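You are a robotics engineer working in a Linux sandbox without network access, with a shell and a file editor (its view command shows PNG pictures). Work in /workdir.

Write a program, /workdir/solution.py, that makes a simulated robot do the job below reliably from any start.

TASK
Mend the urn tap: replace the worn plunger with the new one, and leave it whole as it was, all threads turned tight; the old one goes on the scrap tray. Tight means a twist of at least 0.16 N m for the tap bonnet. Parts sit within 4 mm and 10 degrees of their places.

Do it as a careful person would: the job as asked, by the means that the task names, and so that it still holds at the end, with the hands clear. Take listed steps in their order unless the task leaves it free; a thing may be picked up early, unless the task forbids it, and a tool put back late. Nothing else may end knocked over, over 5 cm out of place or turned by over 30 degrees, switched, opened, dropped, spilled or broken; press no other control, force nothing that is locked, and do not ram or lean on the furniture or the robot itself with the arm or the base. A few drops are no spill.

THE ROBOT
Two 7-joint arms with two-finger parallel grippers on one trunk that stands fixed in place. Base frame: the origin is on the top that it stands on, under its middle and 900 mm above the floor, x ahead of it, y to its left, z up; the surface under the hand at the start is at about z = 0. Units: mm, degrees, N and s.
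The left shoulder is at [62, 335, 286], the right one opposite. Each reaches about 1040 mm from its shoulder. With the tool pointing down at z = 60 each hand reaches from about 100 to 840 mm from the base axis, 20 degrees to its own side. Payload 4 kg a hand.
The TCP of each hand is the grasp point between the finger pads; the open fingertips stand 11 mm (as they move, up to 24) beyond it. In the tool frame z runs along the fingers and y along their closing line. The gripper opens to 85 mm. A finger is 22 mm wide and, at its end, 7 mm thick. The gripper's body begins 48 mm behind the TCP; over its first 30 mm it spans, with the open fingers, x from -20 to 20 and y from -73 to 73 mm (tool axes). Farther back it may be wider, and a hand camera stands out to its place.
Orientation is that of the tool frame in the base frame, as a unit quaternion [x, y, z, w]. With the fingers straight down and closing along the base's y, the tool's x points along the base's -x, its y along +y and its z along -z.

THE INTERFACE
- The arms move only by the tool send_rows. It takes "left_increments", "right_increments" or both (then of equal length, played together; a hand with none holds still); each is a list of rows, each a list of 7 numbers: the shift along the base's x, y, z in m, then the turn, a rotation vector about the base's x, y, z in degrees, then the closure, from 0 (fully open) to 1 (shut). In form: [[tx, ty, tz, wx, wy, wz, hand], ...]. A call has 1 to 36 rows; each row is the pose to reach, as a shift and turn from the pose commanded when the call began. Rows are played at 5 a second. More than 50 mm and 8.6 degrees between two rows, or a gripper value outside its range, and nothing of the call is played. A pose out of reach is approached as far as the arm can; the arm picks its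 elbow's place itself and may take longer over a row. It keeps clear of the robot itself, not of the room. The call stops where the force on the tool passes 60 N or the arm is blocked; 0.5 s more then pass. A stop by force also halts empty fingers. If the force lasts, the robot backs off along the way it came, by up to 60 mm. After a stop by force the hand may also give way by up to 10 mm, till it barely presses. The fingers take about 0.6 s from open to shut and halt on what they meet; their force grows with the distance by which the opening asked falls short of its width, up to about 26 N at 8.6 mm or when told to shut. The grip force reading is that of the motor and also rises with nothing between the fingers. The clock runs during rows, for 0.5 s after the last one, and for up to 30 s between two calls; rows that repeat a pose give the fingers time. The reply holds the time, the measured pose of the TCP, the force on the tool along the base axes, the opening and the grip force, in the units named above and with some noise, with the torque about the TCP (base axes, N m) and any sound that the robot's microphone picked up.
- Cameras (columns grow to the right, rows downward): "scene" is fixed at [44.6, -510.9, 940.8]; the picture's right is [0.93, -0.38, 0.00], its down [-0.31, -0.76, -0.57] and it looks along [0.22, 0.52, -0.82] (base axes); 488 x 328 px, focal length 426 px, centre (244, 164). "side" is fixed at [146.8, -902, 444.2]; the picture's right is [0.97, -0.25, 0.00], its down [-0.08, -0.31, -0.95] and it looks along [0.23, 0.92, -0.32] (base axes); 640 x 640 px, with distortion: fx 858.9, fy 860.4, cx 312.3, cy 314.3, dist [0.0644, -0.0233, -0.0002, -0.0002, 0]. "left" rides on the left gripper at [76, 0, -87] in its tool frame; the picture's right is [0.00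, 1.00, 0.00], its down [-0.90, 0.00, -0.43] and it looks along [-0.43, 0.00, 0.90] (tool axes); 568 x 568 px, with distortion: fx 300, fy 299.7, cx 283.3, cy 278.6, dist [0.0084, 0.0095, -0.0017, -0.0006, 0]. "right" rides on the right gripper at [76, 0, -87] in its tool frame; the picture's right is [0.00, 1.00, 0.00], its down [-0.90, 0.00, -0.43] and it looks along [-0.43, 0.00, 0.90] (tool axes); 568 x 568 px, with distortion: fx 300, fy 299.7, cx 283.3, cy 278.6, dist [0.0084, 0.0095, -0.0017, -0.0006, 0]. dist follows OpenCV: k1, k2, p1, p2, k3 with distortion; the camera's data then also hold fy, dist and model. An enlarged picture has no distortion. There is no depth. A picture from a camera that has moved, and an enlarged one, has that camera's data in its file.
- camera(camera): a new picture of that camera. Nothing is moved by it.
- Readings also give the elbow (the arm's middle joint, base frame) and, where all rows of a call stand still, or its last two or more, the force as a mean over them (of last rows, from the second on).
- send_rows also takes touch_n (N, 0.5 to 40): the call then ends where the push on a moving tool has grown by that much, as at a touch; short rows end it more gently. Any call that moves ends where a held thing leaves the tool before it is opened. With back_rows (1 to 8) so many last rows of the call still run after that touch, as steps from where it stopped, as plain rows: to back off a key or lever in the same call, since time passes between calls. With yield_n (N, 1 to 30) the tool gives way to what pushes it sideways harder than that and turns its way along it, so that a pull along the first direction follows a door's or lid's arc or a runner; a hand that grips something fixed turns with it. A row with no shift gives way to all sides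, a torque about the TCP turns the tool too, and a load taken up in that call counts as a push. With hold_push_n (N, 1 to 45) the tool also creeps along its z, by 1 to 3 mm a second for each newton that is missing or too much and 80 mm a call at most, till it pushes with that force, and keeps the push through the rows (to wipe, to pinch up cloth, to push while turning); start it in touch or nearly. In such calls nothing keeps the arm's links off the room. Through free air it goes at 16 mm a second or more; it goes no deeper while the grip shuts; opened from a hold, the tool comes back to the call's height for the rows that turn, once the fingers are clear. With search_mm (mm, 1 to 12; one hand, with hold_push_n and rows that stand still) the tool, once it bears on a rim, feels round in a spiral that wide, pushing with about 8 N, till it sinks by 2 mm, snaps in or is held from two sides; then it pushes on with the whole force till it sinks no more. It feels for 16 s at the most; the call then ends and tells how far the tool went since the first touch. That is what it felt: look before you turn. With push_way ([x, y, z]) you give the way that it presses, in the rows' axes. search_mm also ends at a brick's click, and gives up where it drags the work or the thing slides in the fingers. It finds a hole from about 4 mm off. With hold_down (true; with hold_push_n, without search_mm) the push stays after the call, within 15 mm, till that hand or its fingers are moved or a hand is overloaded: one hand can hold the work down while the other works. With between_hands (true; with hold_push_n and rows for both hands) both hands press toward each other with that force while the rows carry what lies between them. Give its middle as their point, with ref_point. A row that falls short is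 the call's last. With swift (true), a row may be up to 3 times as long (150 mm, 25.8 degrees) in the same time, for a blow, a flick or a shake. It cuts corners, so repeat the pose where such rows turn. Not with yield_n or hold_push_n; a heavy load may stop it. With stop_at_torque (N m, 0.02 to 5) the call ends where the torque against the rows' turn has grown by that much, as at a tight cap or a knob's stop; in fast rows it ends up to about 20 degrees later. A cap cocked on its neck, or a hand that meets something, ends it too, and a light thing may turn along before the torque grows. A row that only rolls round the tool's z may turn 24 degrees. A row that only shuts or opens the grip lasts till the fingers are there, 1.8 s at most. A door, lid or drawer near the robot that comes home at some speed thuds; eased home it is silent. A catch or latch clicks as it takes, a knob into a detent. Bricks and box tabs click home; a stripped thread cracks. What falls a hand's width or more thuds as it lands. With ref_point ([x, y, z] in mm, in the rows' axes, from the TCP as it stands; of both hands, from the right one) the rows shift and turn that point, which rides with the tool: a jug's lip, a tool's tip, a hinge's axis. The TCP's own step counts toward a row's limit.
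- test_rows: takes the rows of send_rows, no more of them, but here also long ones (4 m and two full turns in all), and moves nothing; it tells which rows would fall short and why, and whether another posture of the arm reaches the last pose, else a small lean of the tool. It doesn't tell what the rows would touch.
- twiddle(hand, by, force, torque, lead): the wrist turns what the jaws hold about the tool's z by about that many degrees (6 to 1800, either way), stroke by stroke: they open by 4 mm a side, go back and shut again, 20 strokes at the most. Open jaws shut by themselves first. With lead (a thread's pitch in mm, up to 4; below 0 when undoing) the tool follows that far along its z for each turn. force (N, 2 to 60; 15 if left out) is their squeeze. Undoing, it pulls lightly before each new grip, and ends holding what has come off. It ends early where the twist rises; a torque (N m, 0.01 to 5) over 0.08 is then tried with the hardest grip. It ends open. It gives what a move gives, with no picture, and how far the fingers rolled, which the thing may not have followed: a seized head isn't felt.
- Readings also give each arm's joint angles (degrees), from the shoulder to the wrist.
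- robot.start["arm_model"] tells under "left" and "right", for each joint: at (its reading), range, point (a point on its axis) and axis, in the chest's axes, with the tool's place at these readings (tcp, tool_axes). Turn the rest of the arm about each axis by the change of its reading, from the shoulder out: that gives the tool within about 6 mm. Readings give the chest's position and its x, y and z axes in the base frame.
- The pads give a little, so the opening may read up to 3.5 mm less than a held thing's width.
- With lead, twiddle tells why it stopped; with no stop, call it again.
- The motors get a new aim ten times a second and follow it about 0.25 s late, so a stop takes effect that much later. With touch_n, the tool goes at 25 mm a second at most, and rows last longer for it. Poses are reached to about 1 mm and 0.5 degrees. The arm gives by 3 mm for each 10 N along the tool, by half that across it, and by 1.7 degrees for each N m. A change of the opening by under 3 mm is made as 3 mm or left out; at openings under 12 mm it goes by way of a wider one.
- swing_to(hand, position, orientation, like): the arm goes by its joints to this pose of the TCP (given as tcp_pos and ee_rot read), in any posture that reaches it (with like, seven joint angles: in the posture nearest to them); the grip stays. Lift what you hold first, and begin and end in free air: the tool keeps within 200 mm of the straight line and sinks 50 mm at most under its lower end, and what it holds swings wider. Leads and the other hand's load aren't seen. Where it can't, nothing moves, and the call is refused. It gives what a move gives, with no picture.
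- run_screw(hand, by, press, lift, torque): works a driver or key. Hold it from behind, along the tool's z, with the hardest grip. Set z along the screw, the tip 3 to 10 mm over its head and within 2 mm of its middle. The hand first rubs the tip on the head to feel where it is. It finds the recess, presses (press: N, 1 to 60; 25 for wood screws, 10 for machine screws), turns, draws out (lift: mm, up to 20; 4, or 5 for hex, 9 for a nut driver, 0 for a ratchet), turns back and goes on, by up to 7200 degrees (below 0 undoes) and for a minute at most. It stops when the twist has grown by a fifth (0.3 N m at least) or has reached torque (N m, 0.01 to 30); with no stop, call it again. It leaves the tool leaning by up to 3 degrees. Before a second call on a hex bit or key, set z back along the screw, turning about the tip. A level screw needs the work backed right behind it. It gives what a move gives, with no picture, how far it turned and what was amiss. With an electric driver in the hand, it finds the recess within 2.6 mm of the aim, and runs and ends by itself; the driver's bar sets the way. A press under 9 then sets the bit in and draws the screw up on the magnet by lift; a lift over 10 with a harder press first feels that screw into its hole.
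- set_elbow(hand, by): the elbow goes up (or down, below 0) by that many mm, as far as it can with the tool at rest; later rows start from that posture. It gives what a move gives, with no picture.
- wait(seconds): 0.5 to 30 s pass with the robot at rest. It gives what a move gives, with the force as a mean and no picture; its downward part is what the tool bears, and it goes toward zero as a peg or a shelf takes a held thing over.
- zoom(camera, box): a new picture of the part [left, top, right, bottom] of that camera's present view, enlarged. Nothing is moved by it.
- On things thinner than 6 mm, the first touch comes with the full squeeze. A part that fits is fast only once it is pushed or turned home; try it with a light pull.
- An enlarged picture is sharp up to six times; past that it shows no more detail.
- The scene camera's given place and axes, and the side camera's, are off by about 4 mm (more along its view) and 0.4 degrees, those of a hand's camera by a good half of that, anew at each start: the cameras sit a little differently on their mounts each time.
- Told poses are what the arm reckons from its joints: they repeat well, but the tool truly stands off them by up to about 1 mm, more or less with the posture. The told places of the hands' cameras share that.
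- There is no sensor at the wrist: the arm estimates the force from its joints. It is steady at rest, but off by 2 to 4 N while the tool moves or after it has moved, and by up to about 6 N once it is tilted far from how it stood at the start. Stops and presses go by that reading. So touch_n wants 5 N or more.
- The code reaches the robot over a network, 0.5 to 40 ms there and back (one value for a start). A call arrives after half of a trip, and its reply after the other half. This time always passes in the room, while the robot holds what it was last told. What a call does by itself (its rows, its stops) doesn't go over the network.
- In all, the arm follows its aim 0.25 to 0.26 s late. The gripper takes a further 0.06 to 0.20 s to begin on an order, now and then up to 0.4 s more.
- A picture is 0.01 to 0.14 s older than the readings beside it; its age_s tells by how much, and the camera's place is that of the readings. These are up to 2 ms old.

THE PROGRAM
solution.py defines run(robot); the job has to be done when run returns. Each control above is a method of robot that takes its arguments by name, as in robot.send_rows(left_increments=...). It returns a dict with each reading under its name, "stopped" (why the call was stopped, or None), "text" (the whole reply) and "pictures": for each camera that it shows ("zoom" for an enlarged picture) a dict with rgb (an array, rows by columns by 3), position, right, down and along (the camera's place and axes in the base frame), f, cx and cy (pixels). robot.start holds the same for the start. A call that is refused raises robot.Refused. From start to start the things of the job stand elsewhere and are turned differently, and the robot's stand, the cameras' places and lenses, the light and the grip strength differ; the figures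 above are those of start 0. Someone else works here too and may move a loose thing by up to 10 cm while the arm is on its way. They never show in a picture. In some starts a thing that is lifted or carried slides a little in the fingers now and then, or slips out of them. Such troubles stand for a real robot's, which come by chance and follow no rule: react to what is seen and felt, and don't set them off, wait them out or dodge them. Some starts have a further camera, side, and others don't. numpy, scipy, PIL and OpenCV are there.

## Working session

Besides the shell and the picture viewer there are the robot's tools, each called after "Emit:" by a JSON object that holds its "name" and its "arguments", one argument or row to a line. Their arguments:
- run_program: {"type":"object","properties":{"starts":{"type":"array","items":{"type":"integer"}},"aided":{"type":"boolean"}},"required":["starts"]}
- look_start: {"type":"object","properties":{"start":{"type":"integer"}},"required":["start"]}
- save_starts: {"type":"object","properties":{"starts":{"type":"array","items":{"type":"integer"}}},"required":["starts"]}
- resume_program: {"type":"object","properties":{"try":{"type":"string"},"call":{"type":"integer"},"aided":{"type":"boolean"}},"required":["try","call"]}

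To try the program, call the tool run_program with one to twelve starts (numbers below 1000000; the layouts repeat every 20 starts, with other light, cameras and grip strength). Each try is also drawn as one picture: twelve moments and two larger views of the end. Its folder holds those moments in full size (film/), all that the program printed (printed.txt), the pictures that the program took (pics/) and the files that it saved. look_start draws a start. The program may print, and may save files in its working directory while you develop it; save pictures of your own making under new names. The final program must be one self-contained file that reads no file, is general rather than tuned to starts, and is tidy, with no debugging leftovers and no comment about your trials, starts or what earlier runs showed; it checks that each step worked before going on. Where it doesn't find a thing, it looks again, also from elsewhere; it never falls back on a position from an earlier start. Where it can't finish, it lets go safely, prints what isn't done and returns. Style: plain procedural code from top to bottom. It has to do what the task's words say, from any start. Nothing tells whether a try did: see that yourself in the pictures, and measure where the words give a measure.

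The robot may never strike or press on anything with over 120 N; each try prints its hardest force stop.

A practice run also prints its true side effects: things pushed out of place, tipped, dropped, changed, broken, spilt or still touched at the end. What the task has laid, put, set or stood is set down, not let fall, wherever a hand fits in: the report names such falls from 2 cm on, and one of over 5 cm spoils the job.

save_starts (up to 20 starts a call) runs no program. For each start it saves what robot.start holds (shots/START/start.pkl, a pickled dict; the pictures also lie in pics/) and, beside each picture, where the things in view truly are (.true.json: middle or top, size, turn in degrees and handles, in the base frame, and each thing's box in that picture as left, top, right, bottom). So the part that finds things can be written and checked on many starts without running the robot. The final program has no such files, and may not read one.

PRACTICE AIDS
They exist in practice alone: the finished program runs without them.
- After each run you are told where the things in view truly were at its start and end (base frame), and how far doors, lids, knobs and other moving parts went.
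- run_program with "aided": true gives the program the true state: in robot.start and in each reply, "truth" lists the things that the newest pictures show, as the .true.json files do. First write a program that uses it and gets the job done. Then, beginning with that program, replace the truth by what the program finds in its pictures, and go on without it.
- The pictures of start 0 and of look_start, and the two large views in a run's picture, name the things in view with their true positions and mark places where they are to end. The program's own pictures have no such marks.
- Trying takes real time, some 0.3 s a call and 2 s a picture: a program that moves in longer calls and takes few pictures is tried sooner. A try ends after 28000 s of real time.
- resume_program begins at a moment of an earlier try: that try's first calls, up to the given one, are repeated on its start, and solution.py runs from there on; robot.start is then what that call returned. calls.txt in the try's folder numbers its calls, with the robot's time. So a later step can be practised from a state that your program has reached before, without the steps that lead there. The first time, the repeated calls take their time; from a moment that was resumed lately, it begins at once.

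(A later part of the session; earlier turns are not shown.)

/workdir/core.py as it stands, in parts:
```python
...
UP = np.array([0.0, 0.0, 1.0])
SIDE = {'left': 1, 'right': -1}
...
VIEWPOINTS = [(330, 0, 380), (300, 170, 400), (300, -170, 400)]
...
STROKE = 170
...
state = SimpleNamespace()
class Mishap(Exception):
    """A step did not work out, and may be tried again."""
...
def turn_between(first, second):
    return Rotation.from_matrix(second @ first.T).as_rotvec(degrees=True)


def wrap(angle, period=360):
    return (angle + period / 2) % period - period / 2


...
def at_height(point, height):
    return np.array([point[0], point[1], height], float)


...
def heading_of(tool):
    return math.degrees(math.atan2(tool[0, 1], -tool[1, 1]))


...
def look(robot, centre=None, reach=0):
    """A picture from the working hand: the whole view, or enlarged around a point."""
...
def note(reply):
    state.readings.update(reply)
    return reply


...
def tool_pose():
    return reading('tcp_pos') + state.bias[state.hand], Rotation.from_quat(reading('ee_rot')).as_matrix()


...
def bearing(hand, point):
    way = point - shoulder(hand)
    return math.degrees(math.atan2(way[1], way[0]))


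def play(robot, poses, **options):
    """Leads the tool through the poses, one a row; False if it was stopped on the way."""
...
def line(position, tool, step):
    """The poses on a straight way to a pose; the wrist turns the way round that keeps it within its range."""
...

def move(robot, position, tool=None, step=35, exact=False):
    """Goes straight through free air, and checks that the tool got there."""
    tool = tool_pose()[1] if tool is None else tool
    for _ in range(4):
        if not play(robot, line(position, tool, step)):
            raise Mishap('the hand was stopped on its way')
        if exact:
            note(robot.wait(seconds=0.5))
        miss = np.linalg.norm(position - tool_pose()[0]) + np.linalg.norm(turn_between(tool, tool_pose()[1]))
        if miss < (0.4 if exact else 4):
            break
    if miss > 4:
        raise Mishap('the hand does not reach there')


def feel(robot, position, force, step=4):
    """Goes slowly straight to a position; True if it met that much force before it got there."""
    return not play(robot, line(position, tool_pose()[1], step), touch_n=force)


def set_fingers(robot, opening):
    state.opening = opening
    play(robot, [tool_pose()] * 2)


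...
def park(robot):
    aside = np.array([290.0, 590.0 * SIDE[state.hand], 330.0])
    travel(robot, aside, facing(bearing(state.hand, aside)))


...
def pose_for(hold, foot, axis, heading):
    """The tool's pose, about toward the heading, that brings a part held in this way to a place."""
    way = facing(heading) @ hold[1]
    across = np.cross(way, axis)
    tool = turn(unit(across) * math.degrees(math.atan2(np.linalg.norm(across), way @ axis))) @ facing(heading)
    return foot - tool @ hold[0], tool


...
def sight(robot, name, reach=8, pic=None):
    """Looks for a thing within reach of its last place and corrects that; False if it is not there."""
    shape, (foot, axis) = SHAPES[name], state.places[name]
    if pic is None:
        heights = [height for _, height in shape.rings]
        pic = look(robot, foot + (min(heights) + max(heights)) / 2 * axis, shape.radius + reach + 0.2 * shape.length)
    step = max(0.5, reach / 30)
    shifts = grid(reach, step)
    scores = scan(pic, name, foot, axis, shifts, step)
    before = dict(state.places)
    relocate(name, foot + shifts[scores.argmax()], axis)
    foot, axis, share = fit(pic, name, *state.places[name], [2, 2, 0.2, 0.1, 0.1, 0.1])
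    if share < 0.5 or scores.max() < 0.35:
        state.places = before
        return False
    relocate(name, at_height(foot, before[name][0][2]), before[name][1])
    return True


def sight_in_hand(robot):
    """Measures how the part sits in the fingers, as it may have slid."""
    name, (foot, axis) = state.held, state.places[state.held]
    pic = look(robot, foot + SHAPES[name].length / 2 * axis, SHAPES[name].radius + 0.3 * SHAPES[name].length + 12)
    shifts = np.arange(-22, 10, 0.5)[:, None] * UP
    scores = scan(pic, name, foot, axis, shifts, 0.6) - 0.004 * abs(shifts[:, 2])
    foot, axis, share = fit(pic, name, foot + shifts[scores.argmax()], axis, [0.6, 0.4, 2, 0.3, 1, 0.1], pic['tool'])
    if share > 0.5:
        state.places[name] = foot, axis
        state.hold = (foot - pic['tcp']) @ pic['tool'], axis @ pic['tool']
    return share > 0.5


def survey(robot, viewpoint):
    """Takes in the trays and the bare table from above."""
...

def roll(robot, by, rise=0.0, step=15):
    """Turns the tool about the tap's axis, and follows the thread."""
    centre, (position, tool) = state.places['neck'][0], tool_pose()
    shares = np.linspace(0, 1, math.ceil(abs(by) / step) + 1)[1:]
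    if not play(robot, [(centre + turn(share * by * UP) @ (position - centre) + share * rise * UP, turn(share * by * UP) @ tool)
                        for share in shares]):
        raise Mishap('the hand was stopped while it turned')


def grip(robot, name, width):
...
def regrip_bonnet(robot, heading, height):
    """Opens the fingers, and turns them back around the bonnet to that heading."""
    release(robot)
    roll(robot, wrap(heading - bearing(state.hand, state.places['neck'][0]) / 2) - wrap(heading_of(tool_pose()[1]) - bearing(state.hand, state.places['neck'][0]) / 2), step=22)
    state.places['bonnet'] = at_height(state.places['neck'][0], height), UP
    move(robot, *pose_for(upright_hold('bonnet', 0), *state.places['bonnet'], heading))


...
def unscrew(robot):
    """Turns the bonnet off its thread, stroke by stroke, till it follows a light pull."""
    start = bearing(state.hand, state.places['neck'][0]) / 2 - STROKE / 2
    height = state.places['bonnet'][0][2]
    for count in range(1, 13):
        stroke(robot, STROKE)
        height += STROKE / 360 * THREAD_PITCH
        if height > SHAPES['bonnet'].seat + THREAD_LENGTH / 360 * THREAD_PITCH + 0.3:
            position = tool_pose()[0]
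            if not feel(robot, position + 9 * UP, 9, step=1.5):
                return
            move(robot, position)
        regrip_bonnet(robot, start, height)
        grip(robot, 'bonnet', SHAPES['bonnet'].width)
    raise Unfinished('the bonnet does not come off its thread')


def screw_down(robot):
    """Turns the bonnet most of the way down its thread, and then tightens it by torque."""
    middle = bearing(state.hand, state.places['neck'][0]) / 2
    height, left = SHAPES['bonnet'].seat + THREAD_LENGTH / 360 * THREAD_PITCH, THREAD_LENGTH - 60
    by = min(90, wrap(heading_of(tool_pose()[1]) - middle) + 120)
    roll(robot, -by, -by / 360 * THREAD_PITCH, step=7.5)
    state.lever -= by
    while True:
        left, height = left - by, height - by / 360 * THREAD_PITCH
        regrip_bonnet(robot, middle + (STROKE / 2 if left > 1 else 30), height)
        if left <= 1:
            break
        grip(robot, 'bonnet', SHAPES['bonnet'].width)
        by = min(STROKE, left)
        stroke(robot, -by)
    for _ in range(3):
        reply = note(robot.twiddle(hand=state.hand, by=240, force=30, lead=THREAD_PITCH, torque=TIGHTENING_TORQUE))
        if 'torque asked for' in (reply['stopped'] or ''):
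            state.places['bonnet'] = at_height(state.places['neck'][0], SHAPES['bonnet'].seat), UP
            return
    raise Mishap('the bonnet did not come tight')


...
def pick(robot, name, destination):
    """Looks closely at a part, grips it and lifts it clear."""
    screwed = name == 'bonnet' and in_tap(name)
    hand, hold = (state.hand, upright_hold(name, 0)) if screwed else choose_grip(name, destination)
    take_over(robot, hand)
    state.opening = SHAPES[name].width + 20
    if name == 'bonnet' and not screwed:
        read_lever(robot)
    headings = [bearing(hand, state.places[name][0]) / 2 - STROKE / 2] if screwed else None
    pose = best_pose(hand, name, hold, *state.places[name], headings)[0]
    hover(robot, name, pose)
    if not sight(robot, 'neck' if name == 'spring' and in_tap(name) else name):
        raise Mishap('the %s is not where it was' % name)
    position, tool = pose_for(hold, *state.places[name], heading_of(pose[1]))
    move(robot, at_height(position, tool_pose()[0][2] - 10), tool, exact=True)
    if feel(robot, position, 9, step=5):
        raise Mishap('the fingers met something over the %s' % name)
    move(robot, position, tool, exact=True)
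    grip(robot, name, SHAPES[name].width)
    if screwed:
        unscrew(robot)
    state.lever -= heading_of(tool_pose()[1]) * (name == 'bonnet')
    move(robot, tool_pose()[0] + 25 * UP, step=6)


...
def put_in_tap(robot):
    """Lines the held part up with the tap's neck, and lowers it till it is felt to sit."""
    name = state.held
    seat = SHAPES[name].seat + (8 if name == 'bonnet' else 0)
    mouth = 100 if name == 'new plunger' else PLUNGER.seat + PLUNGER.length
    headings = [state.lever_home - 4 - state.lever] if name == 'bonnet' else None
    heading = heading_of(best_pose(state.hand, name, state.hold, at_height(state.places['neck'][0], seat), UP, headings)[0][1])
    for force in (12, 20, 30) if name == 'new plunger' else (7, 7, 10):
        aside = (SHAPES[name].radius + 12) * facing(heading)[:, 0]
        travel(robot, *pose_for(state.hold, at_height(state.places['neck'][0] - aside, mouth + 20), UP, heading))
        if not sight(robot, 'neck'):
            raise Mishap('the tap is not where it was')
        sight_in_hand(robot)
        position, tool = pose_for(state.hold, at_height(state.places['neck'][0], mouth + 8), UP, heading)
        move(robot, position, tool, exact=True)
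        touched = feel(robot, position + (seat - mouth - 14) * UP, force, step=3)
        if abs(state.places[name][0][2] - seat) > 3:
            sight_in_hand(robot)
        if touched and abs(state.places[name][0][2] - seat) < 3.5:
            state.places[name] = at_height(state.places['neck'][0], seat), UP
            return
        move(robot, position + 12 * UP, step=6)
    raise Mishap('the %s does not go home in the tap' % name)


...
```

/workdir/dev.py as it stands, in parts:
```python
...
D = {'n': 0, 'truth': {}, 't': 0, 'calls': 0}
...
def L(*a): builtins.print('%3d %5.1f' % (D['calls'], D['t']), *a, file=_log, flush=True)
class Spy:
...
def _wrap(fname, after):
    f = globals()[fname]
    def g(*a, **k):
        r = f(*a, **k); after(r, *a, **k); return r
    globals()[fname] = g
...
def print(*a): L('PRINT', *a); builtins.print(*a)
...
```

```bash
cd /workdir && cat dev.py && cat mk.sh && cat ds.py && cat mont.py && ls && ls runs
```

```text
# ---------------- dev harness ----------------
import builtins, json, traceback, time as _time, functools
np.set_printoptions(suppress=True, linewidth=220, precision=2)
_log = open('log.txt', 'w')
D = {'n': 0, 'truth': {}, 't': 0, 'calls': 0}
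TN = {'bonnet': 'tap bonnet', 'spring': 'tap spring'}
def L(*a): builtins.print('%3d %5.1f' % (D['calls'], D['t']), *a, file=_log, flush=True)
class Spy:
    def __init__(s, robot): s._r = robot; s.start = robot.start; s.Refused = robot.Refused
    def __getattr__(s, name):
        def call(**kw):
            kw = INJECT(s, name, kw) or kw
            r = getattr(s._r, name)(**kw); D['calls'] += 1
            D['t'] = r.get('time', D['t']); D['last_truth'] = r.get('truth')
            for t in r.get('truth', []): D['truth'][t['name']] = t
            h = state.hand
            if r.get('stopped') or name == 'twiddle' or 'sound' in r:
                L('   stop', name, r[h+'_tcp_pos'], 'F', r[h+'_contact_force'], 'g', r[h+'_finger_gap'], (r['stopped'] or '')[:130], r.get('sound', ''), r.get('fingers rolled', ''))
            return r
        return call
def INJECT(spy, name, kw): return None
def terr(name, foot):
    t = D['truth'].get(TN.get(name, name))
    if not t: return ''
    return 'true-est %s tilt %s yaw %s' % ((np.array(t['centre'])-foot-state.places.get(name, (0, UP))[1]*SHAPES[name].length/2).round(1), t['tilt'], t['yaw'])
def _wrap(fname, after):
    f = globals()[fname]
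    def g(*a, **k):
        r = f(*a, **k); after(r, *a, **k); return r
    globals()[fname] = g
def _look(pic, *a, **k):
    D['n'] += 1; pic['n'] = D['n']
    raw = D['raw']
    d = {k: (v.tolist() if hasattr(v, 'tolist') else v) for k, v in raw.items() if k != 'rgb'}
    d.update(hand=state.hand, gap=float(pic['gap']), mount=np.array(state.mounts[state.hand]).tolist(), truth=D.get('last_truth'), held=state.held,
             places={k: np.array(v).tolist() for k, v in state.places.items()})
    json.dump(d, open('p%03d.json' % D['n'], 'w')); cv2.imwrite('p%03d.png' % D['n'], pic['rgb'][:, :, ::-1])
_wrap('look', _look)
_wrap('prepare', lambda r, pic, *a: D.update(raw=pic))
_wrap('scan', lambda r, *a, **k: D.update(score=r.max()))
def _fit(r, pic, name, foot, axis, *a, **k):
    L('  fit p%03d' % pic['n'], name, r[0], 'axis', r[1][:2].round(3)*57.3, 'share %.2f scan %.2f' % (r[2], D.get('score', 0)), terr(name, r[0]))
    im = pic['rgb'][:, :, ::-1].copy()
    for u, v in outline(pic, name, r[0], r[1])[1]: cv2.circle(im, (int(u*16), int(v*16)), 12, (255, 128, 0), -1, cv2.LINE_AA, 4)
    cv2.imwrite('o%03d.jpg' % pic['n'], im)
_wrap('fit', _fit)
_wrap('calibrate', lambda r, *a: L('calibrated', state.hand, *state.mounts[state.hand], state.places['bonnet'][0]))
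_wrap('read_lever', lambda r, *a: L('lever', round(state.lever, 1), terr('bonnet', state.places['bonnet'][0])))
_wrap('choose_grip', lambda r, name, *a: L('choose', name, r[0], 'hold', r[1][0], r[1][1]))
_wrap('free_spot', lambda r, name, *a, **k: L('spot', name, r))
_wrap('survey', lambda r, *a: L('survey', {k: v[0].mean(0).round() for k, v in state.trays.items()}))
_wrap('sight_in_hand', lambda r, *a: L('  hold', r, state.hold[0], state.hold[1][:2]*57.3))
_wrap('pick', lambda r, robot, name, *a: L('picked', name, state.hand, 'hold', state.hold[0], 'gap', reading('finger_gap'), 'gripN', reading('gripper_force'), 'F', reading('contact_force'), 'j', reading('joint angles').round()))
_wrap('feel', lambda r, robot, p, force, **k: L('  feel', force, r, 'tcp', tool_pose()[0], 'miss', tool_pose()[0]-p, 'F', reading('contact_force'), state.places[state.held][0] if state.held else ''))
_wrap('bring', lambda r, robot, name, goal: L('BROUGHT', name, goal))
_Mishap_init = Mishap.__init__
def _mi(s, *a): L('!! MISHAP', *a); _Mishap_init(s, *a)
Mishap.__init__ = _mi
def print(*a): L('PRINT', *a); builtins.print(*a)
_run = run
def run(robot):
    try: _run(Spy(robot))
    except Exception as e:
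        L(traceback.format_exc()); builtins.print('EXC', repr(e)[:100])
    L('END', {k: (v['centre'], v['yaw'], v['tilt']) for k, v in D['truth'].items() if 'plunger' in k or 'tap b' in k or 'spring' in k})
#!/bin/bash
# no argument: the clean program; else the clean program with these dev files appended
cat core.py "$@" > solution.py && python3 -m py_compile solution.py && wc -l core.py
import json,glob,cv2,pickle,numpy as np
import core
from core import *
np.set_printoptions(suppress=True,linewidth=200,precision=2)
CAL=pickle.load(open('tmp/cal.pkl','rb'))
def load(f,cal=True):
    d=json.load(open(f.rsplit('.',1)[0]+'.json'))
    p={k:(np.array(v,float) if k in('position','right','down','along','dist','tcp') else v) for k,v in d.items()}
    p['rgb']=cv2.imread(f.rsplit('.',1)[0]+'.png')[:,:,::-1].copy(); p['file']=f
    v=CAL.get(f.rsplit('/',1)[0]) if cal and d['hand']=='left' else None
    state.mounts={d['hand']:(v[2:5],v[5:8]) if v is not None else tuple(np.array(d.get('mount',np.zeros((2,3)))))}
    return prepare(p,d['hand'],d['gap'])
NAMES={'bonnet':'tap bonnet','spring':'tap spring'}
def true(p,name):
    for t in p['truth'] or []:
        if t['name']==NAMES.get(name,name): return t
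def tfoot(p,name):
    t=true(p,name); return np.array(t['centre'])-[0,0,SHAPES[name].length/2]
def draw(p,items,scale=1):
    im=cv2.resize(p['rgb'][:,:,::-1],None,fx=scale,fy=scale,interpolation=cv2.INTER_CUBIC)
    for pts,col in items:
        for u,v in project(p,pts): cv2.circle(im,(int(((u+.5)*scale-.5)*16),int(((v+.5)*scale-.5)*16)),12,col,-1,cv2.LINE_AA,4)
    return im
def sheet(ims,cols,name='tmp/m.png',size=None):
    if size: ims=[cv2.resize(i,(size,size),interpolation=cv2.INTER_AREA) for i in ims]
    ims=list(ims)
    while len(ims)%cols: ims.append(np.zeros_like(ims[0]))
    cv2.imwrite(name,np.vstack([np.hstack(ims[i:i+cols]) for i in range(0,len(ims),cols)]))
RUNS=sorted(glob.glob('runs/012_*')+glob.glob('runs/013_*'))
import sys,cv2,numpy as np
out=sys.argv[1]; cols=int(sys.argv[2]); size=int(sys.argv[3]); fs=sys.argv[4:]
ims=[]
for f in fs:
    im=cv2.imread(f); h,w=im.shape[:2]; s=size/max(h,w)
    im=cv2.resize(im,(int(w*s),int(h*s)),interpolation=cv2.INTER_AREA if s<1 else cv2.INTER_CUBIC)
    c=np.zeros((size,size,3),np.uint8); c[:im.shape[0],:im.shape[1]]=im
    p=f.split('/'); lab=(p[1][-11:]+' ' if p[0]=='runs' else '')+p[-1][:-4]
    cv2.putText(c,lab,(4,14),0,.45,(0,255,255),1); ims.append(c)
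while len(ims)%cols: ims.append(np.zeros_like(ims[0]))
cv2.imwrite(out,np.vstack([np.hstack(ims[i:i+cols]) for i in range(0,len(ims),cols)]))
__pycache__
body.py
core.py
dev.py
ds.py
lib.py
mk.sh
mont.py
pics
runs
shots
solution.py
start0
t1.py
t2.py
t3.py
t4.py
t5.py
t6.py
t7.py
t8.py
t9.py
tmp
vis.py
002_start0
003_start0
004_start0
005_start0
006_start0
007_start0
008_start0
009_start0
010_start0
011_start0
011_start1
011_start10
011_start11
011_start2
011_start3
011_start4
011_start5
011_start6
011_start7
011_start8
011_start9
012_start2
012_start5
013_start1
013_start10
013_start11
013_start12
013_start3
013_start4
013_start6
013_start7
013_start8
013_start9
014_start3
015_start3
```

```bash
cd /workdir && cat shots/3/pics/000_scene.true.json | head -c 3000; ls shots/3 shots/3/pics runs/015_start3 | head -40
```

```text
{"time_s": 0.0, "things": [{"name": "urn tap body", "centre": [332.0, 26.0, 50.0], "size": [140.0, 120.0, 100.0], "yaw": -27.0, "tilt": 0, "foot_top_z": [0.0, 100.0], "box": [180, 158, 243, 212]}, {"name": "new plunger", "centre": [303.0, 257.0, 40.0], "size": [23.0, 23.0, 72.0], "yaw": -65.0, "tilt": 0, "foot_top_z": [4.0, 76.0], "box": [282, 208, 292, 225]}, {"name": "tap bonnet", "centre": [326.0, 12.0, 135.0], "size": [42.0, 42.0, 90.0], "yaw": -27.0, "tilt": 0, "foot_top_z": [90.0, 180.0], "box": [197, 142, 215, 171]}, {"name": "scrap tray", "centre": [223.0, -196.0, 15.0], "size": [130.0, 140.0, 30.0], "yaw": 78.0, "tilt": 0, "foot_top_z": [0.0, 30.0], "box": [149, 99, 208, 148]}, {"name": "spares tray", "centre": [294.0, 275.0, 9.0], "size": [120.0, 100.0, 18.0], "yaw": -65.0, "tilt": 0, "foot_top_z": [0.0, 18.0], "box": [269, 203, 319, 245]}, {"name": "urn tap leaflet", "centre": [626.0, 151.0, 133.0], "size": [420.0, 193.0, 265.0], "yaw":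 -89.0, "tilt": 0, "foot_top_z": [0.0, 265.0], "box": [44, 221, 271, 328]}]}runs/015_start3:
calls.txt
film
film.png
log.txt
o002.jpg
o003.jpg
o005.jpg
o006.jpg
o007.jpg
o008.jpg
o009.jpg
o010.jpg
o011.jpg
o012.jpg
o013.jpg
o015.jpg
o016.jpg
o017.jpg
o018.jpg
o019.jpg
o020.jpg
o021.jpg
o022.jpg
o023.jpg
o024.jpg
o025.jpg
o026.jpg
o027.jpg
o028.jpg
o029.jpg
o030.jpg
o031.jpg
o032.jpg
o033.jpg
o034.jpg
o036.jpg
o037.jpg
o038.jpg
o039.jpg
```

View /workdir/start0/pics/000_scene.png

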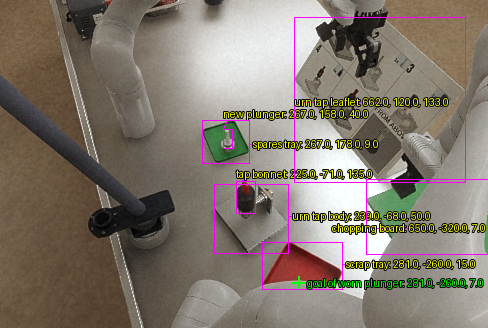

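View /workdir/runs/015_start3/film.png

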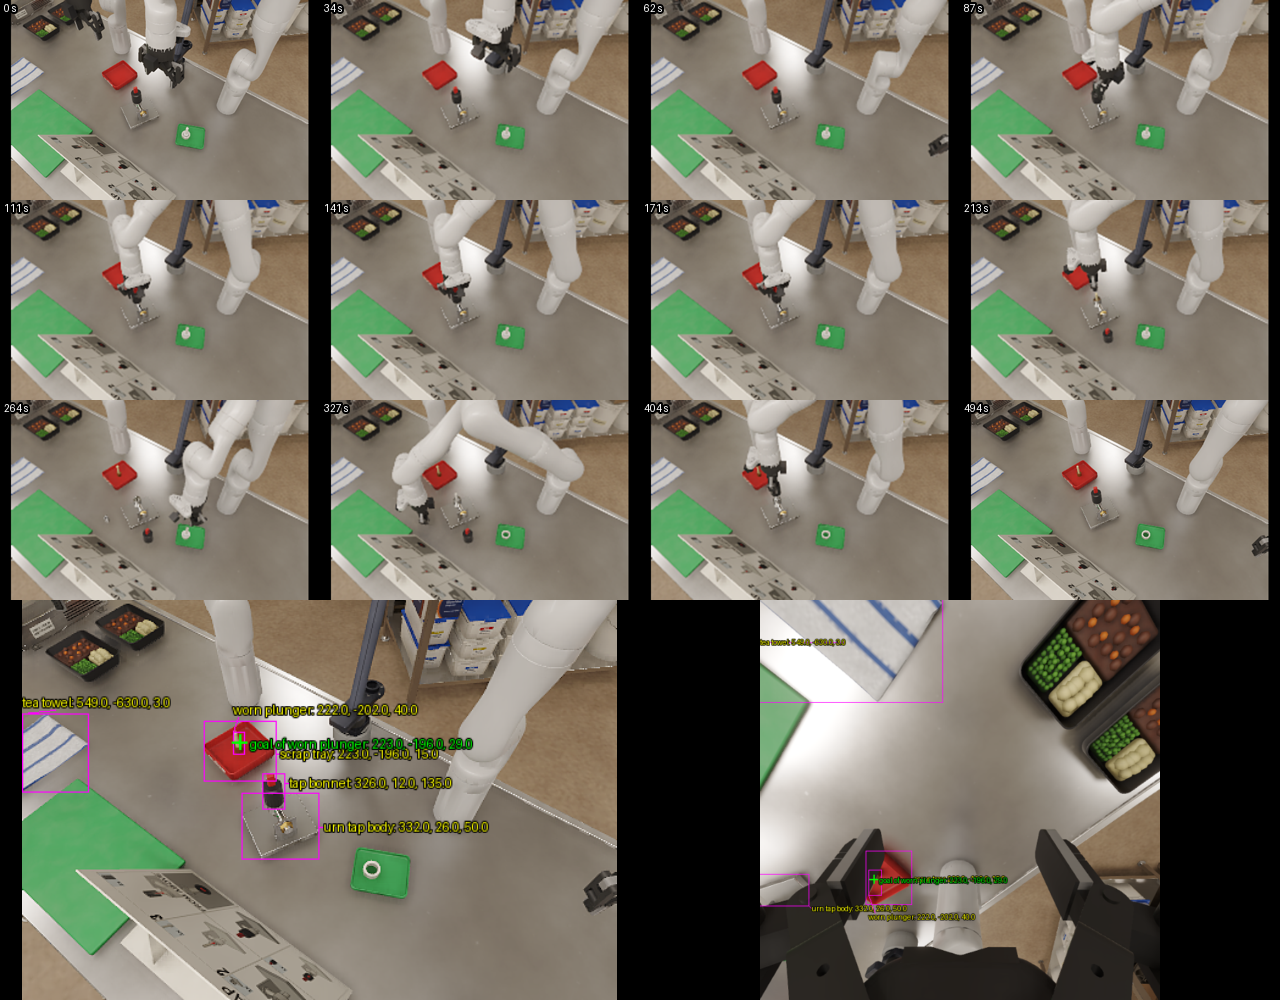

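```bash
cd /workdir && cut -c1-200 runs/015_start3/log.txt | head -150
```

```text
 10  26.9 survey {'scrap': array([ 220., -201.,   15.]), 'spares': array([292., 271.,   9.])}
 12  28.5   fit p002 bonnet [323.91  10.41  89.69] axis [-0.  0.] share 0.93 scan 0.75 true-est [2.1 1.6 0.3] tilt 0 yaw -27.0
 14  29.7   fit p003 new plunger [300.07 253.24   4.08] axis [-0.    0.06] share 0.47 scan 0.74 true-est [ 2.9  3.8 -0.1] tilt 0 yaw -65.0
 17  32.5 survey {'scrap': array([ 223., -202.,   15.]), 'spares': array([293., 272.,   9.])}
 19  34.0   fit p005 new plunger [301.91 253.72   4.07] axis [0.   0.06] share 0.53 scan 0.63 true-est [ 1.1  3.3 -0.1] tilt 0 yaw -65.0
 23  42.8   fit p006 bonnet [328.66  12.07  90.47] axis [-0.11 -0.  ] share 0.86 scan 0.74 true-est [-2.7 -0.1 -0.5] tilt 0 yaw -27.0
 23  42.8   fit p006 bonnet [328.92  12.23  92.27] axis [-0. -0.] share 0.91 scan 0.74 true-est [-2.9 -0.2 -2.3] tilt 0 yaw -27.0
 26  47.0   fit p007 bonnet [327.4    9.95  90.43] axis [-0.11  0.06] share 0.73 scan 0.71 true-est [-1.4  2.  -0.4] tilt 0 yaw -27.0
 26  47.0   fit p007 bonnet [327.58   9.39  92.67] axis [-0.  0.] share 0.95 scan 0.71 true-est [-1.6  2.6 -2.7] tilt 0 yaw -27.0
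 30  51.9   fit p008 bonnet [328.5   11.81  90.44] axis [-0.17 -0.  ] share 0.68 scan 0.68 true-est [-2.5  0.2 -0.4] tilt 0 yaw -27.0
 30  51.9   fit p008 bonnet [328.91  12.09  92.69] axis [-0. -0.] share 0.92 scan 0.68 true-est [-2.9 -0.1 -2.7] tilt 0 yaw -27.0
 34  56.7   fit p009 bonnet [326.37  13.4   90.55] axis [ 0.   -0.11] share 0.75 scan 0.78 true-est [-0.4 -1.4 -0.6] tilt 0 yaw -27.0
 34  56.7   fit p009 bonnet [326.19  13.79  92.38] axis [ 0. -0.] share 0.92 scan 0.78 true-est [-0.2 -1.8 -2.4] tilt 0 yaw -27.0
 34  56.7 calibrated right [-2.24 -0.39  2.52] [-0.01 -0.01  0.  ] [326.7  11.5  90. ]
 40  68.2   fit p010 bonnet [324.12  11.06  89.72] axis [-0.06  0.06] share 0.94 scan 0.76 true-est [1.9 0.9 0.3] tilt 0 yaw -27.0
 40  68.2   fit p010 bonnet [323.99  11.15  89.36] axis [-0.  0.] share 0.95 scan 0.76 true-est [2.  0.9 0.6] tilt 0 yaw -27.0
 43  72.3   fit p011 bonnet [324.78  12.29  89.75] axis [-0.06 -0.06] share 0.97 scan 0.86 true-est [ 1.2 -0.3  0.3] tilt 0 yaw -27.0
 43  72.3   fit p011 bonnet [324.77  12.34  89.47] axis [-0. -0.] share 0.96 scan 0.86 true-est [ 1.2 -0.3  0.5] tilt 0 yaw -27.0
 46  76.5   fit p012 bonnet [324.28  11.29  89.8 ] axis [-0.06  0.06] share 0.91 scan 0.74 true-est [1.7 0.7 0.2] tilt 0 yaw -27.0
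 46  76.5   fit p012 bonnet [324.2   11.37  89.66] axis [-0.  0.] share 0.91 scan 0.74 true-est [1.8 0.6 0.3] tilt 0 yaw -27.0
 50  81.3   fit p013 bonnet [325.17  10.14  89.92] axis [-0.06  0.17] share 0.90 scan 0.75 true-est [0.8 1.9 0.1] tilt 0 yaw -27.0
 50  81.3   fit p013 bonnet [325.13  10.25  89.85] axis [-0.  0.] share 0.88 scan 0.75 true-est [0.9 1.7 0.1] tilt 0 yaw -27.0
 50  81.3 calibrated left [ 0.8  -0.37 -0.44] [0.06 0.02 0.01] [325.08  11.36  90.  ]
 54  87.8 lever -27.1 true-est [0.9 0.6 0. ] tilt 0 yaw -27.0
 54  87.8 spot bonnet [410. 134.   0.]
 58  90.8   fit p015 bonnet [325.14  11.05  90.03] axis [-0.06  0.  ] share 0.96 scan 0.88 true-est [ 0.9  0.9 -0. ] tilt 0 yaw -27.0
 67 101.5   feel 9 False tcp [325.45  11.23 139.82] miss [ 0.31  0.18 -0.18] F [0.4 0.7 1.6] 
106 172.8   feel 9 False tcp [327.75   9.93 157.52] miss [ 1.2 -1.4 -0.8] F [ 0.1  0.8 -1.6] [327.76   9.55 106.99]
107 174.3 picked bonnet left hold [ 0.14 -0.   50.54] gap 41.5 gripN 31.6 F [-0.9  1.2 -1.7] j [  57.   22.   11.  104.   -5.   54. -104.]
107 174.3 spot bonnet [410. 134.   0.]
112 180.7   fit p016 bonnet [410.18 134.41  55.36] axis [-0.  -0.4] share 0.88 scan 0.73 true-est [-0.1  0.7 -0.4] tilt 1 yaw -8.0
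112 180.7   hold True [ 0.15 -0.48 50.7 ] [-0.08  0.23]
114 184.3    stop send_rows [410.4, 135.0, 51.4] F [-1.0, 1.9, 0.2] g 41.5 stopped in row 11 (left hand): the force on the tool changed by as much as was asked; the commanded pose now lies on the row'
114 184.3   feel 7 True tcp [409.67 134.07  51.76] miss [-0.13  0.28  9.06] F [-1.   1.9  0.2] [409.93 134.03   1.06]
118 187.5   fit p017 bonnet [409.84 133.99   0.16] axis [-0.11  0.06] share 0.94 scan 0.78 true-est [ 0.2  1.  -0.2] tilt 0 yaw -8.0
118 187.5 BROUGHT bonnet table
118 187.5 spot spring [450. -70.   0.]
118 187.5 choose spring left hold [-0. -0. 39.] [ 0.  0. -1.]
123 192.5   fit p018 neck [325.38  11.52   0.12] axis [ 0. -0.] share 0.92 scan 0.62 
132 202.1   feel 9 False tcp [325.4   11.71 126.35] miss [ 0.02  0.19 -0.65] F [-0.6  0.5  0.7] 
142 211.8 picked spring left hold [-0.36  0.   38.65] gap 19.6 gripN 31.8 F [-0.1 -0.4 -2.3] j [ 41.  26. -11. 106.   6.  49. -10.]
142 211.8 spot spring [450. -70.   0.]
147 216.8   fit p019 spring [450.04 -68.92  56.16] axis [ 0.   -0.06] share 0.86 scan 0.42 true-est [ 0.   1.  -1.2] tilt 0 yaw -27.0
147 216.8   hold True [-1.09 -0.22 37.78] [-0.05 -0.11]
149 220.4    stop send_rows [450.9, -70.9, 39.1] F [-0.2, 1.2, 0.8] g 19.6 stopped in row 11 (left hand): the force on the tool changed by as much as was asked; the commanded pose now lies on the row'
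149 220.4   feel 7 True tcp [450.44 -71.46  39.44] miss [-0.15 -0.46  9.65] F [-0.2  1.2  0.8] [449.86 -70.47   1.65]
153 223.7   fit p020 spring [450.04 -70.08   0.04] axis [-0.06  0.  ] share 0.96 scan 0.64 true-est [-0.   1.1 -0. ] tilt 0 yaw -27.0
153 223.7 BROUGHT spring table
153 223.7 choose worn plunger left hold [-0. -0. 69.] [ 0.  0. -1.]
158 228.9   fit p021 worn plunger [325.17  11.65  66.13] axis [0.06 0.  ] share 0.64 scan 0.75 true-est [ 0.8  0.3 -0.1] tilt 0 yaw -27.0
167 238.3   feel 9 False tcp [324.54  11.88 134.76] miss [-0.62  0.22 -0.24] F [-0.9  0.2  0. ] 
177 248.0 picked worn plunger left hold [-0.19 -0.   69.56] gap 9.6 gripN 31.8 F [-1.   0.9 -6.1] j [ 41.  24. -12. 105.   6.  50. -11.]
182 252.8   fit p022 worn plunger [ 223.25 -202.43   60.17] axis [-0.4 -0. ] share 0.90 scan 0.77 true-est [-0.1  1.4 -0.2] tilt 0 yaw -58.0
182 252.8   hold True [ 0.36 -0.48 68.53] [0.15 0.11]
184 256.4    stop send_rows [221.8, -201.8, 73.3] F [0.0, 1.2, 1.4] g 9.6 stopped in row 11 (left hand): the force on the tool changed by as much as was asked; the commanded pose now lies on the row's
184 256.4   feel 7 True tcp [ 221.42 -202.32   73.59] miss [-0.85 -0.49  9.06] F [0.  1.2 1.4] [ 221.51 -202.7     5.06]
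188 259.7   fit p023 worn plunger [ 221.94 -202.96    4.2 ] axis [-0.11  0.06] share 0.67 scan 0.81 true-est [ 0.1  1.  -0.2] tilt 0 yaw -57.0
188 259.7 BROUGHT worn plunger scrap tray
188 259.7 choose new plunger left hold [-0. -0. 69.] [ 0.  0. -1.]
193 266.1   fit p024 new plunger [303.04 255.84   4.22] axis [-0.06  0.11] share 0.54 scan 0.71 true-est [-0.   1.2 -0.2] tilt 0 yaw -65.0
202 275.3   feel 9 False tcp [302.05 255.82  72.71] miss [-0.99 -0.02 -0.29] F [ 0.1 -0.1  0.8] 
212 285.1 picked new plunger left hold [-0.34  0.   69.11] gap 9.6 gripN 32.0 F [ 0.4  0.1 -0.8] j [ 17.  16.   0. 138.   0.  26.  -2.]
217 290.4   fit p025 neck [325.38  11.63   0.31] axis [ 0. -0.] share 0.97 scan 0.73 
219 291.5   fit p026 new plunger [309.03  28.99 121.11] axis [ 0.06 -0.29] share 0.96 scan 0.72 true-est [-0.2  1.2 -0.1] tilt 0 yaw -94.0
219 291.5   hold True [-0.51 -0.42 67.94] [-0.01  0.1 ]
228 302.6    stop send_rows [326.4, 11.3, 134.4] F [-1.1, 1.2, 1.1] g 9.6 stopped in row 17 (left hand): the force on the tool changed by as much as was asked; the commanded pose now lies on the row's
228 302.6   feel 12 True tcp [325.95  10.77 134.44] miss [ 0.43 -0.29  6.5 ] F [-1.1  1.2  1.1] [325.79  11.17  66.5 ]
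232 305.7   fit p027 new plunger [325.53  11.44  66.12] axis [ 0.06 -0.06] share 0.80 scan 0.68 true-est [ 0.5  0.6 -0.1] tilt 0 yaw -95.0
232 305.7 BROUGHT new plunger tap
232 305.7 choose spring left hold [-0. -0. 39.] [ 0.  0. -1.]
237 311.1   fit p028 spring [449.75 -70.02   0.04] axis [ 0. -0.] share 0.93 scan 0.66 true-est [ 0.2  1.  -0. ] tilt 0 yaw -27.0
246 319.9   feel 9 False tcp [449.33 -69.64  39.28] miss [-0.42  0.38  0.28] F [-0.6  0.1  1.1] 
256 329.7 picked spring left hold [-0.05  0.   38.88] gap 19.6 gripN 32.3 F [-0.9  0.3 -1.5] j [ 40.  48. -10.  80.   9.  52.  -7.]
261 334.6   fit p029 neck [325.74  11.67   0.39] axis [ 0.06 -0.06] share 0.97 scan 0.77 
263 335.8   fit p030 spring [310.39  26.54 159.47] axis [ 0.8  -0.63] share 0.83 scan 0.41 true-est [ 1.6  0.5 -0.5] tilt 0 yaw -28.0
263 335.8   hold True [-0.6   0.32 38.09] [ 0.94 -0.21]
272 344.5    stop send_rows [326.3, 12.2, 174.1] F [0.2, 0.8, -0.5] g 19.6 stopped in row 6 (left hand): the force on the tool changed by as much as was asked; the commanded pose now lies on the row's
272 344.5   feel 7 True tcp [326.11  11.77 174.56] miss [ 0.27 -0.04 54.46] F [ 0.2  0.8 -0.5] [326.04  11.57 136.46]
274 345.6   fit p031 spring [325.98  11.63 136.48] axis [ 0.17 -0.11] share 0.88 scan 0.52 true-est [1.  0.3 0.5] tilt 1 yaw -28.0
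274 345.6   hold True [-0.59 -0.11 38.12] [ 1.16 -0.34]
278 348.7   fit p032 neck [325.63  11.55   0.3 ] axis [ 0.06 -0.  ] share 0.95 scan 0.76 
280 349.9   fit p033 spring [311.07  27.05 157.64] axis [ 0.17 -0.06] share 0.88 scan 0.43 true-est [ 0.9 -0.1  0.4] tilt 1 yaw -28.0
280 349.9   hold True [-0.53 -0.08 38.07] [ 1.13 -0.37]
286 359.1    stop send_rows [325.4, 12.1, 125.8] F [0.0, -0.2, 1.4] g 19.6 stopped in row 2 (left hand): the force on the tool changed by as much as was asked; the commanded pose now lies on the row's
286 359.1   feel 7 True tcp [325.1   11.44 125.92] miss [-0.15 -0.03  5.85] F [ 0.  -0.2  1.4] [325.42  11.45  87.85]
290 362.2   fit p034 spring [324.71  11.53  87.99] axis [-0.  0.] share 0.89 scan 0.72 true-est [1.3 0.5 0. ] tilt 0 yaw -28.0
290 362.2 BROUGHT spring tap
290 362.2 choose bonnet left hold [-0. -0. 50.] [ 0.  0. -1.]
294 366.7 lever 1073.0 true-est [0.2 1.  0. ] tilt 0 yaw -8.0
298 370.8   fit p036 bonnet [409.81 133.9    0.12] axis [-0.11  0.06] share 0.95 scan 0.79 true-est [ 0.2  1.1 -0.1] tilt 0 yaw -8.0
307 381.4   feel 9 False tcp [409.72 134.46  49.81] miss [-0.09  0.57 -0.19] F [-0.6  0.6  0.2] 
317 391.8 picked bonnet left hold [-0.13 -0.   51.11] gap 41.5 gripN 32.0 F [-1.   0.7 -1.9] j [ 24.  32.  -6. 113.   5.  35.  -4.]
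322 397.0   fit p037 neck [325.91  11.4    0.09] axis [ 0. -0.] share 0.94 scan 0.72 
324 398.1   fit p038 bonnet [306.91  39.54 158.82] axis [-0.23  0.17] share 0.89 scan 0.70 true-est [-0.1  1.3  0.2] tilt 0 yaw -31.0
324 398.1   hold True [-0.3  -0.32 50.2 ] [-0.29  0.13]
333 409.6    stop send_rows [326.0, 11.4, 148.3] F [-0.6, 0.5, 1.7] g 41.5 stopped in row 18 (left hand): the force on the tool changed by as much as was asked; the commanded pose now lies on the row'
333 409.6   feel 7 True tcp [325.77  10.72 148.42] miss [-0.3  -0.12  6.23] F [-0.6  0.5  1.7] [325.58  11.29  98.23]
368 487.1    stop twiddle [327.1, 11.7, 140.0] F [0.3, 0.5, -1.3] g 61.9 the twist at the wrist rose to the torque asked for  42.0
371 489.2   fit p039 bonnet [325.95  11.03  90.37] axis [-0.11  0.17] share 0.91 scan 0.73 true-est [ 0.   1.  -0.4] tilt 0 yaw -33.0
371 489.2 BROUGHT bonnet tap
373 494.2 END {'urn tap body': ([332.0, 26.0, 50.0], -27.0, 0), 'new plunger': ([326.0, 12.0, 102.0], -95.0, 0), 'tap bonnet': ([326.0, 12.0, 135.0], -33.0, 0), 'tap spring': ([326.0, 12.0, 105.0], -2
```

```bash
cd /workdir && cp core.py tmp/core_v1.py && python3 - <<'EOF'
s=open('core.py').read()
def rep(a,b,n=1):
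    global s
    assert s.count(a)>=1,a
    s=s.replace(a,b) if n==0 else s.replace(a,b,n)
rep('''def move(robot, position, tool=None, step=35, exact=False):
    """Goes straight through free air, and checks that the tool got there."""
    tool = tool_pose()[1] if tool is None else tool
    for _ in range(4):
        if not play(robot, line(position, tool, step)):
            raise Mishap('the hand was stopped on its way')
        if exact:
            note(robot.wait(seconds=0.5))
        miss = np.linalg.norm(position - tool_pose()[0]) + np.linalg.norm(turn_between(tool, tool_pose()[1]))
        if miss < (0.4 if exact else 4):
            break
    if miss > 4:
''','''def move(robot, position, tool=None, step=35, within=3.0):
    """Goes straight through free air, and checks that the tool got there."""
    tool = tool_pose()[1] if tool is None else tool
    for _ in range(3):
        if not play(robot, line(position, tool, step)):
            raise Mishap('the hand was stopped on its way')
        miss = max(np.linalg.norm(position - tool_pose()[0]), np.linalg.norm(turn_between(tool, tool_pose()[1])))
        if miss < within:
            break
    if miss > 3:
''')
rep("if share < 0.5 or scores.max() < 0.35:","if share + scores.max() < 1.0:")
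rep("[0.6, 0.4, 2, 0.3, 1, 0.1], pic['tool'])","[0.3, 0.4, 2, 0.3, 1, 0.1], pic['tool'])")
rep("aside = np.array([290.0, 590.0 * SIDE[state.hand], 330.0])","aside = np.array([290.0, 590.0 * SIDE[state.hand], 380.0])")
rep('''    move(robot, at_height(position, tool_pose()[0][2] - 10), tool, exact=True)
''','''    move(robot, at_height(position, tool_pose()[0][2] - 10), tool)
''')
rep("    move(robot, position, tool, exact=True)\n    grip(","    move(robot, position, tool, within=0.6)\n    grip(")
rep('''    headings = [bearing(hand, state.places[name][0]) / 2 - STROKE / 2] if screwed else None
''','''    headings = None
    if screwed:
        headings = [middle_heading() - STROKE / 2]
    elif name == 'bonnet':
        headings = middle_heading() + state.lever - state.lever_home + np.arange(-90, 91, 15)
''')
rep('''    roll(robot, wrap(heading - bearing(state.hand, state.places['neck'][0]) / 2) - wrap(heading_of(tool_pose()[1]) - bearing(state.hand, state.places['neck'][0]) / 2), step=22)
''','''    roll(robot, heading - middle_heading() - wrap(heading_of(tool_pose()[1]) - middle_heading()), step=22)
''')
rep('''def roll(robot, by''','''def middle_heading():
    """The heading over the tap from which the wrist can turn about as far either way."""
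    return bearing(state.hand, state.places['neck'][0]) / 2


def roll(robot, by''')
rep("start = bearing(state.hand, state.places['neck'][0]) / 2 - STROKE / 2","start = middle_heading() - STROKE / 2")
rep("middle = bearing(state.hand, state.places['neck'][0]) / 2\n","middle = middle_heading()\n")
rep("state.lever_home - 4 - state.lever","state.lever_home - state.lever")
rep('''    for force in (12, 20, 30) if name == 'new plunger' else (7, 7, 10):''','''    for force in (15, 20, 25, 30) if name == 'new plunger' else (8, 8, 10, 12):''')
rep('''        position, tool = pose_for(state.hold, at_height(state.places['neck'][0], mouth + 8), UP, heading)
        move(robot, position, tool, exact=True)
        touched = feel(robot, position + (seat - mouth - 14) * UP, force, step=3)
''','''        position, tool = pose_for(state.hold, at_height(state.places['neck'][0], mouth + 5), UP, heading)
        move(robot, position + 12 * UP, tool)
        move(robot, position, tool, step=4, within=0.35)
        touched = feel(robot, position + (seat - mouth - 14) * UP, force, step=3)
        if touched and state.places[name][0][2] > seat + 5:
            play(robot, [tool_pose()] * 2, hold_push_n=force, search_mm=3, push_way=(-UP).tolist())
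''')
rep("        move(robot, position + 12 * UP, step=6)\n    raise","        move(robot, position + 15 * UP, step=6)\n    raise")
open('core.py','w').write(s)
d=open('dev.py').read()
d=d.replace("_wrap('bring'","_wrap('play', lambda r, robot, poses, **k: L('     play', len(poses), (tool_pose()[0]-poses[-1][0]).round(2), turn_between(poses[-1][1], tool_pose()[1]).round(1), k, state.readings['text'][-400:] if 'search_mm' in k else '') if len(poses) < 6 else None)\n_wrap('bring'")
d=d.replace("""        L(traceback.format_exc()); builtins.print('EXC', repr(e)[:100])
""","""        L(traceback.format_exc()); builtins.print('EXC', repr(e)[:100])
        if POST:
            try: POST(Spy(robot))
            except Exception as e: L(traceback.format_exc())
""")
d+='''
def POST(robot):
    look(robot); robot.camera(camera='scene')
    if not state.held: set_fingers(robot, 85)
    for v in VIEWPOINTS[:1]:
        survey(robot, v)
        for t in list(D['last_truth'] or []):
            if t['name'] in ('tap bonnet', 'tap spring', 'new plunger', 'worn plunger'): look(robot, np.array(t['centre'], float), 70)
'''
open('dev.py','w').write(d)
EOF
./mk.sh dev.py
```

```text
827 core.py
```

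Emit:
{"name": "run_program", "arguments": {
  "starts": [26,28],
  "aided": true
}}

```text
start 26: the program ran to its end; ended at 404 s after 264 calls; force stops 0; side effects: none; picture: runs/016_start26/film.png
truly, at the start (base frame, mm): urn tap body middle [175.0, -22.0, 50.0], turned -59.0 degrees; new plunger middle [300.0, 195.0, 40.0], turned -95.0 degrees; tap bonnet middle [162.0, -30.0, 135.0], turned -59.0 degrees; scrap tray middle [234.0, -255.0, 15.0], turned -16.0 degrees; urn tap leaflet middle [582.0, 156.0, 133.0], turned -108.0 degrees; spares tray middle [302.0, 215.0, 9.0], turned -95.0 degrees; chopping board middle [600.0, -320.0, 7.0], turned 90.0 degrees
truly, at the end (base frame, mm): urn tap body middle [175.0, -22.0, 50.0], turned -59.0 degrees; new plunger middle [162.0, -30.0, 102.0], turned -140.0 degrees; tap bonnet middle [162.0, -30.0, 135.0], turned -59.0 degrees; worn plunger middle [235.0, -259.0, 40.0], turned -59.0 degrees; scrap tray middle [234.0, -255.0, 15.0], turned -16.0 degrees; tea towel middle [499.0, -680.0, 3.0], its own corners [[611.0, -771.0, 1.0], [612.0, -764.0, 3.0], [603.0, -766.0, 5.0], [601.0, -769.0, 6.0]], 26% lying open

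start 28: the program ran to its end; ended at 425 s after 262 calls; force stops 0; side effects: none; picture: runs/016_start28/film.png
truly, at the start (base frame, mm): urn tap body middle [272.0, -8.0, 50.0], turned -43.0 degrees; new plunger middle [211.0, 165.0, 40.0], turned -99.0 degrees; tap bonnet middle [261.0, -19.0, 135.0], turned -43.0 degrees; scrap tray middle [214.0, -297.0, 15.0], turned 110.0 degrees; urn tap leaflet middle [560.0, 81.0, 133.0], turned -97.0 degrees; chopping board middle [550.0, -370.0, 7.0], turned 90.0 degrees; spares tray middle [214.0, 185.0, 9.0], turned -99.0 degrees
truly, at the end (base frame, mm): urn tap body middle [272.0, -9.0, 50.0], turned -43.0 degrees; new plunger middle [261.0, -19.0, 102.0], turned -115.0 degrees; tap bonnet middle [261.0, -19.0, 135.0], turned -43.0 degrees; worn plunger middle [214.0, -302.0, 40.0], turned -60.0 degrees; scrap tray middle [214.0, -297.0, 15.0], turned 110.0 degrees; tea towel middle [449.0, -730.0, 3.0], its own corners [[561.0, -820.0, 1.0], [562.0, -814.0, 3.0], [554.0, -815.0, 5.0], [551.0, -818.0, 6.0]], 26% lying open
truly, parts that move: label drawer slides from 0 (shut) to 240 (open) mm: 0 at the start, 0 to 0 on the way, 0 at the end; scoop drawer slides from 0 (shut) to 240 (open) mm: 0 at the start, 0 to 0 on the way, 0 at the end
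```

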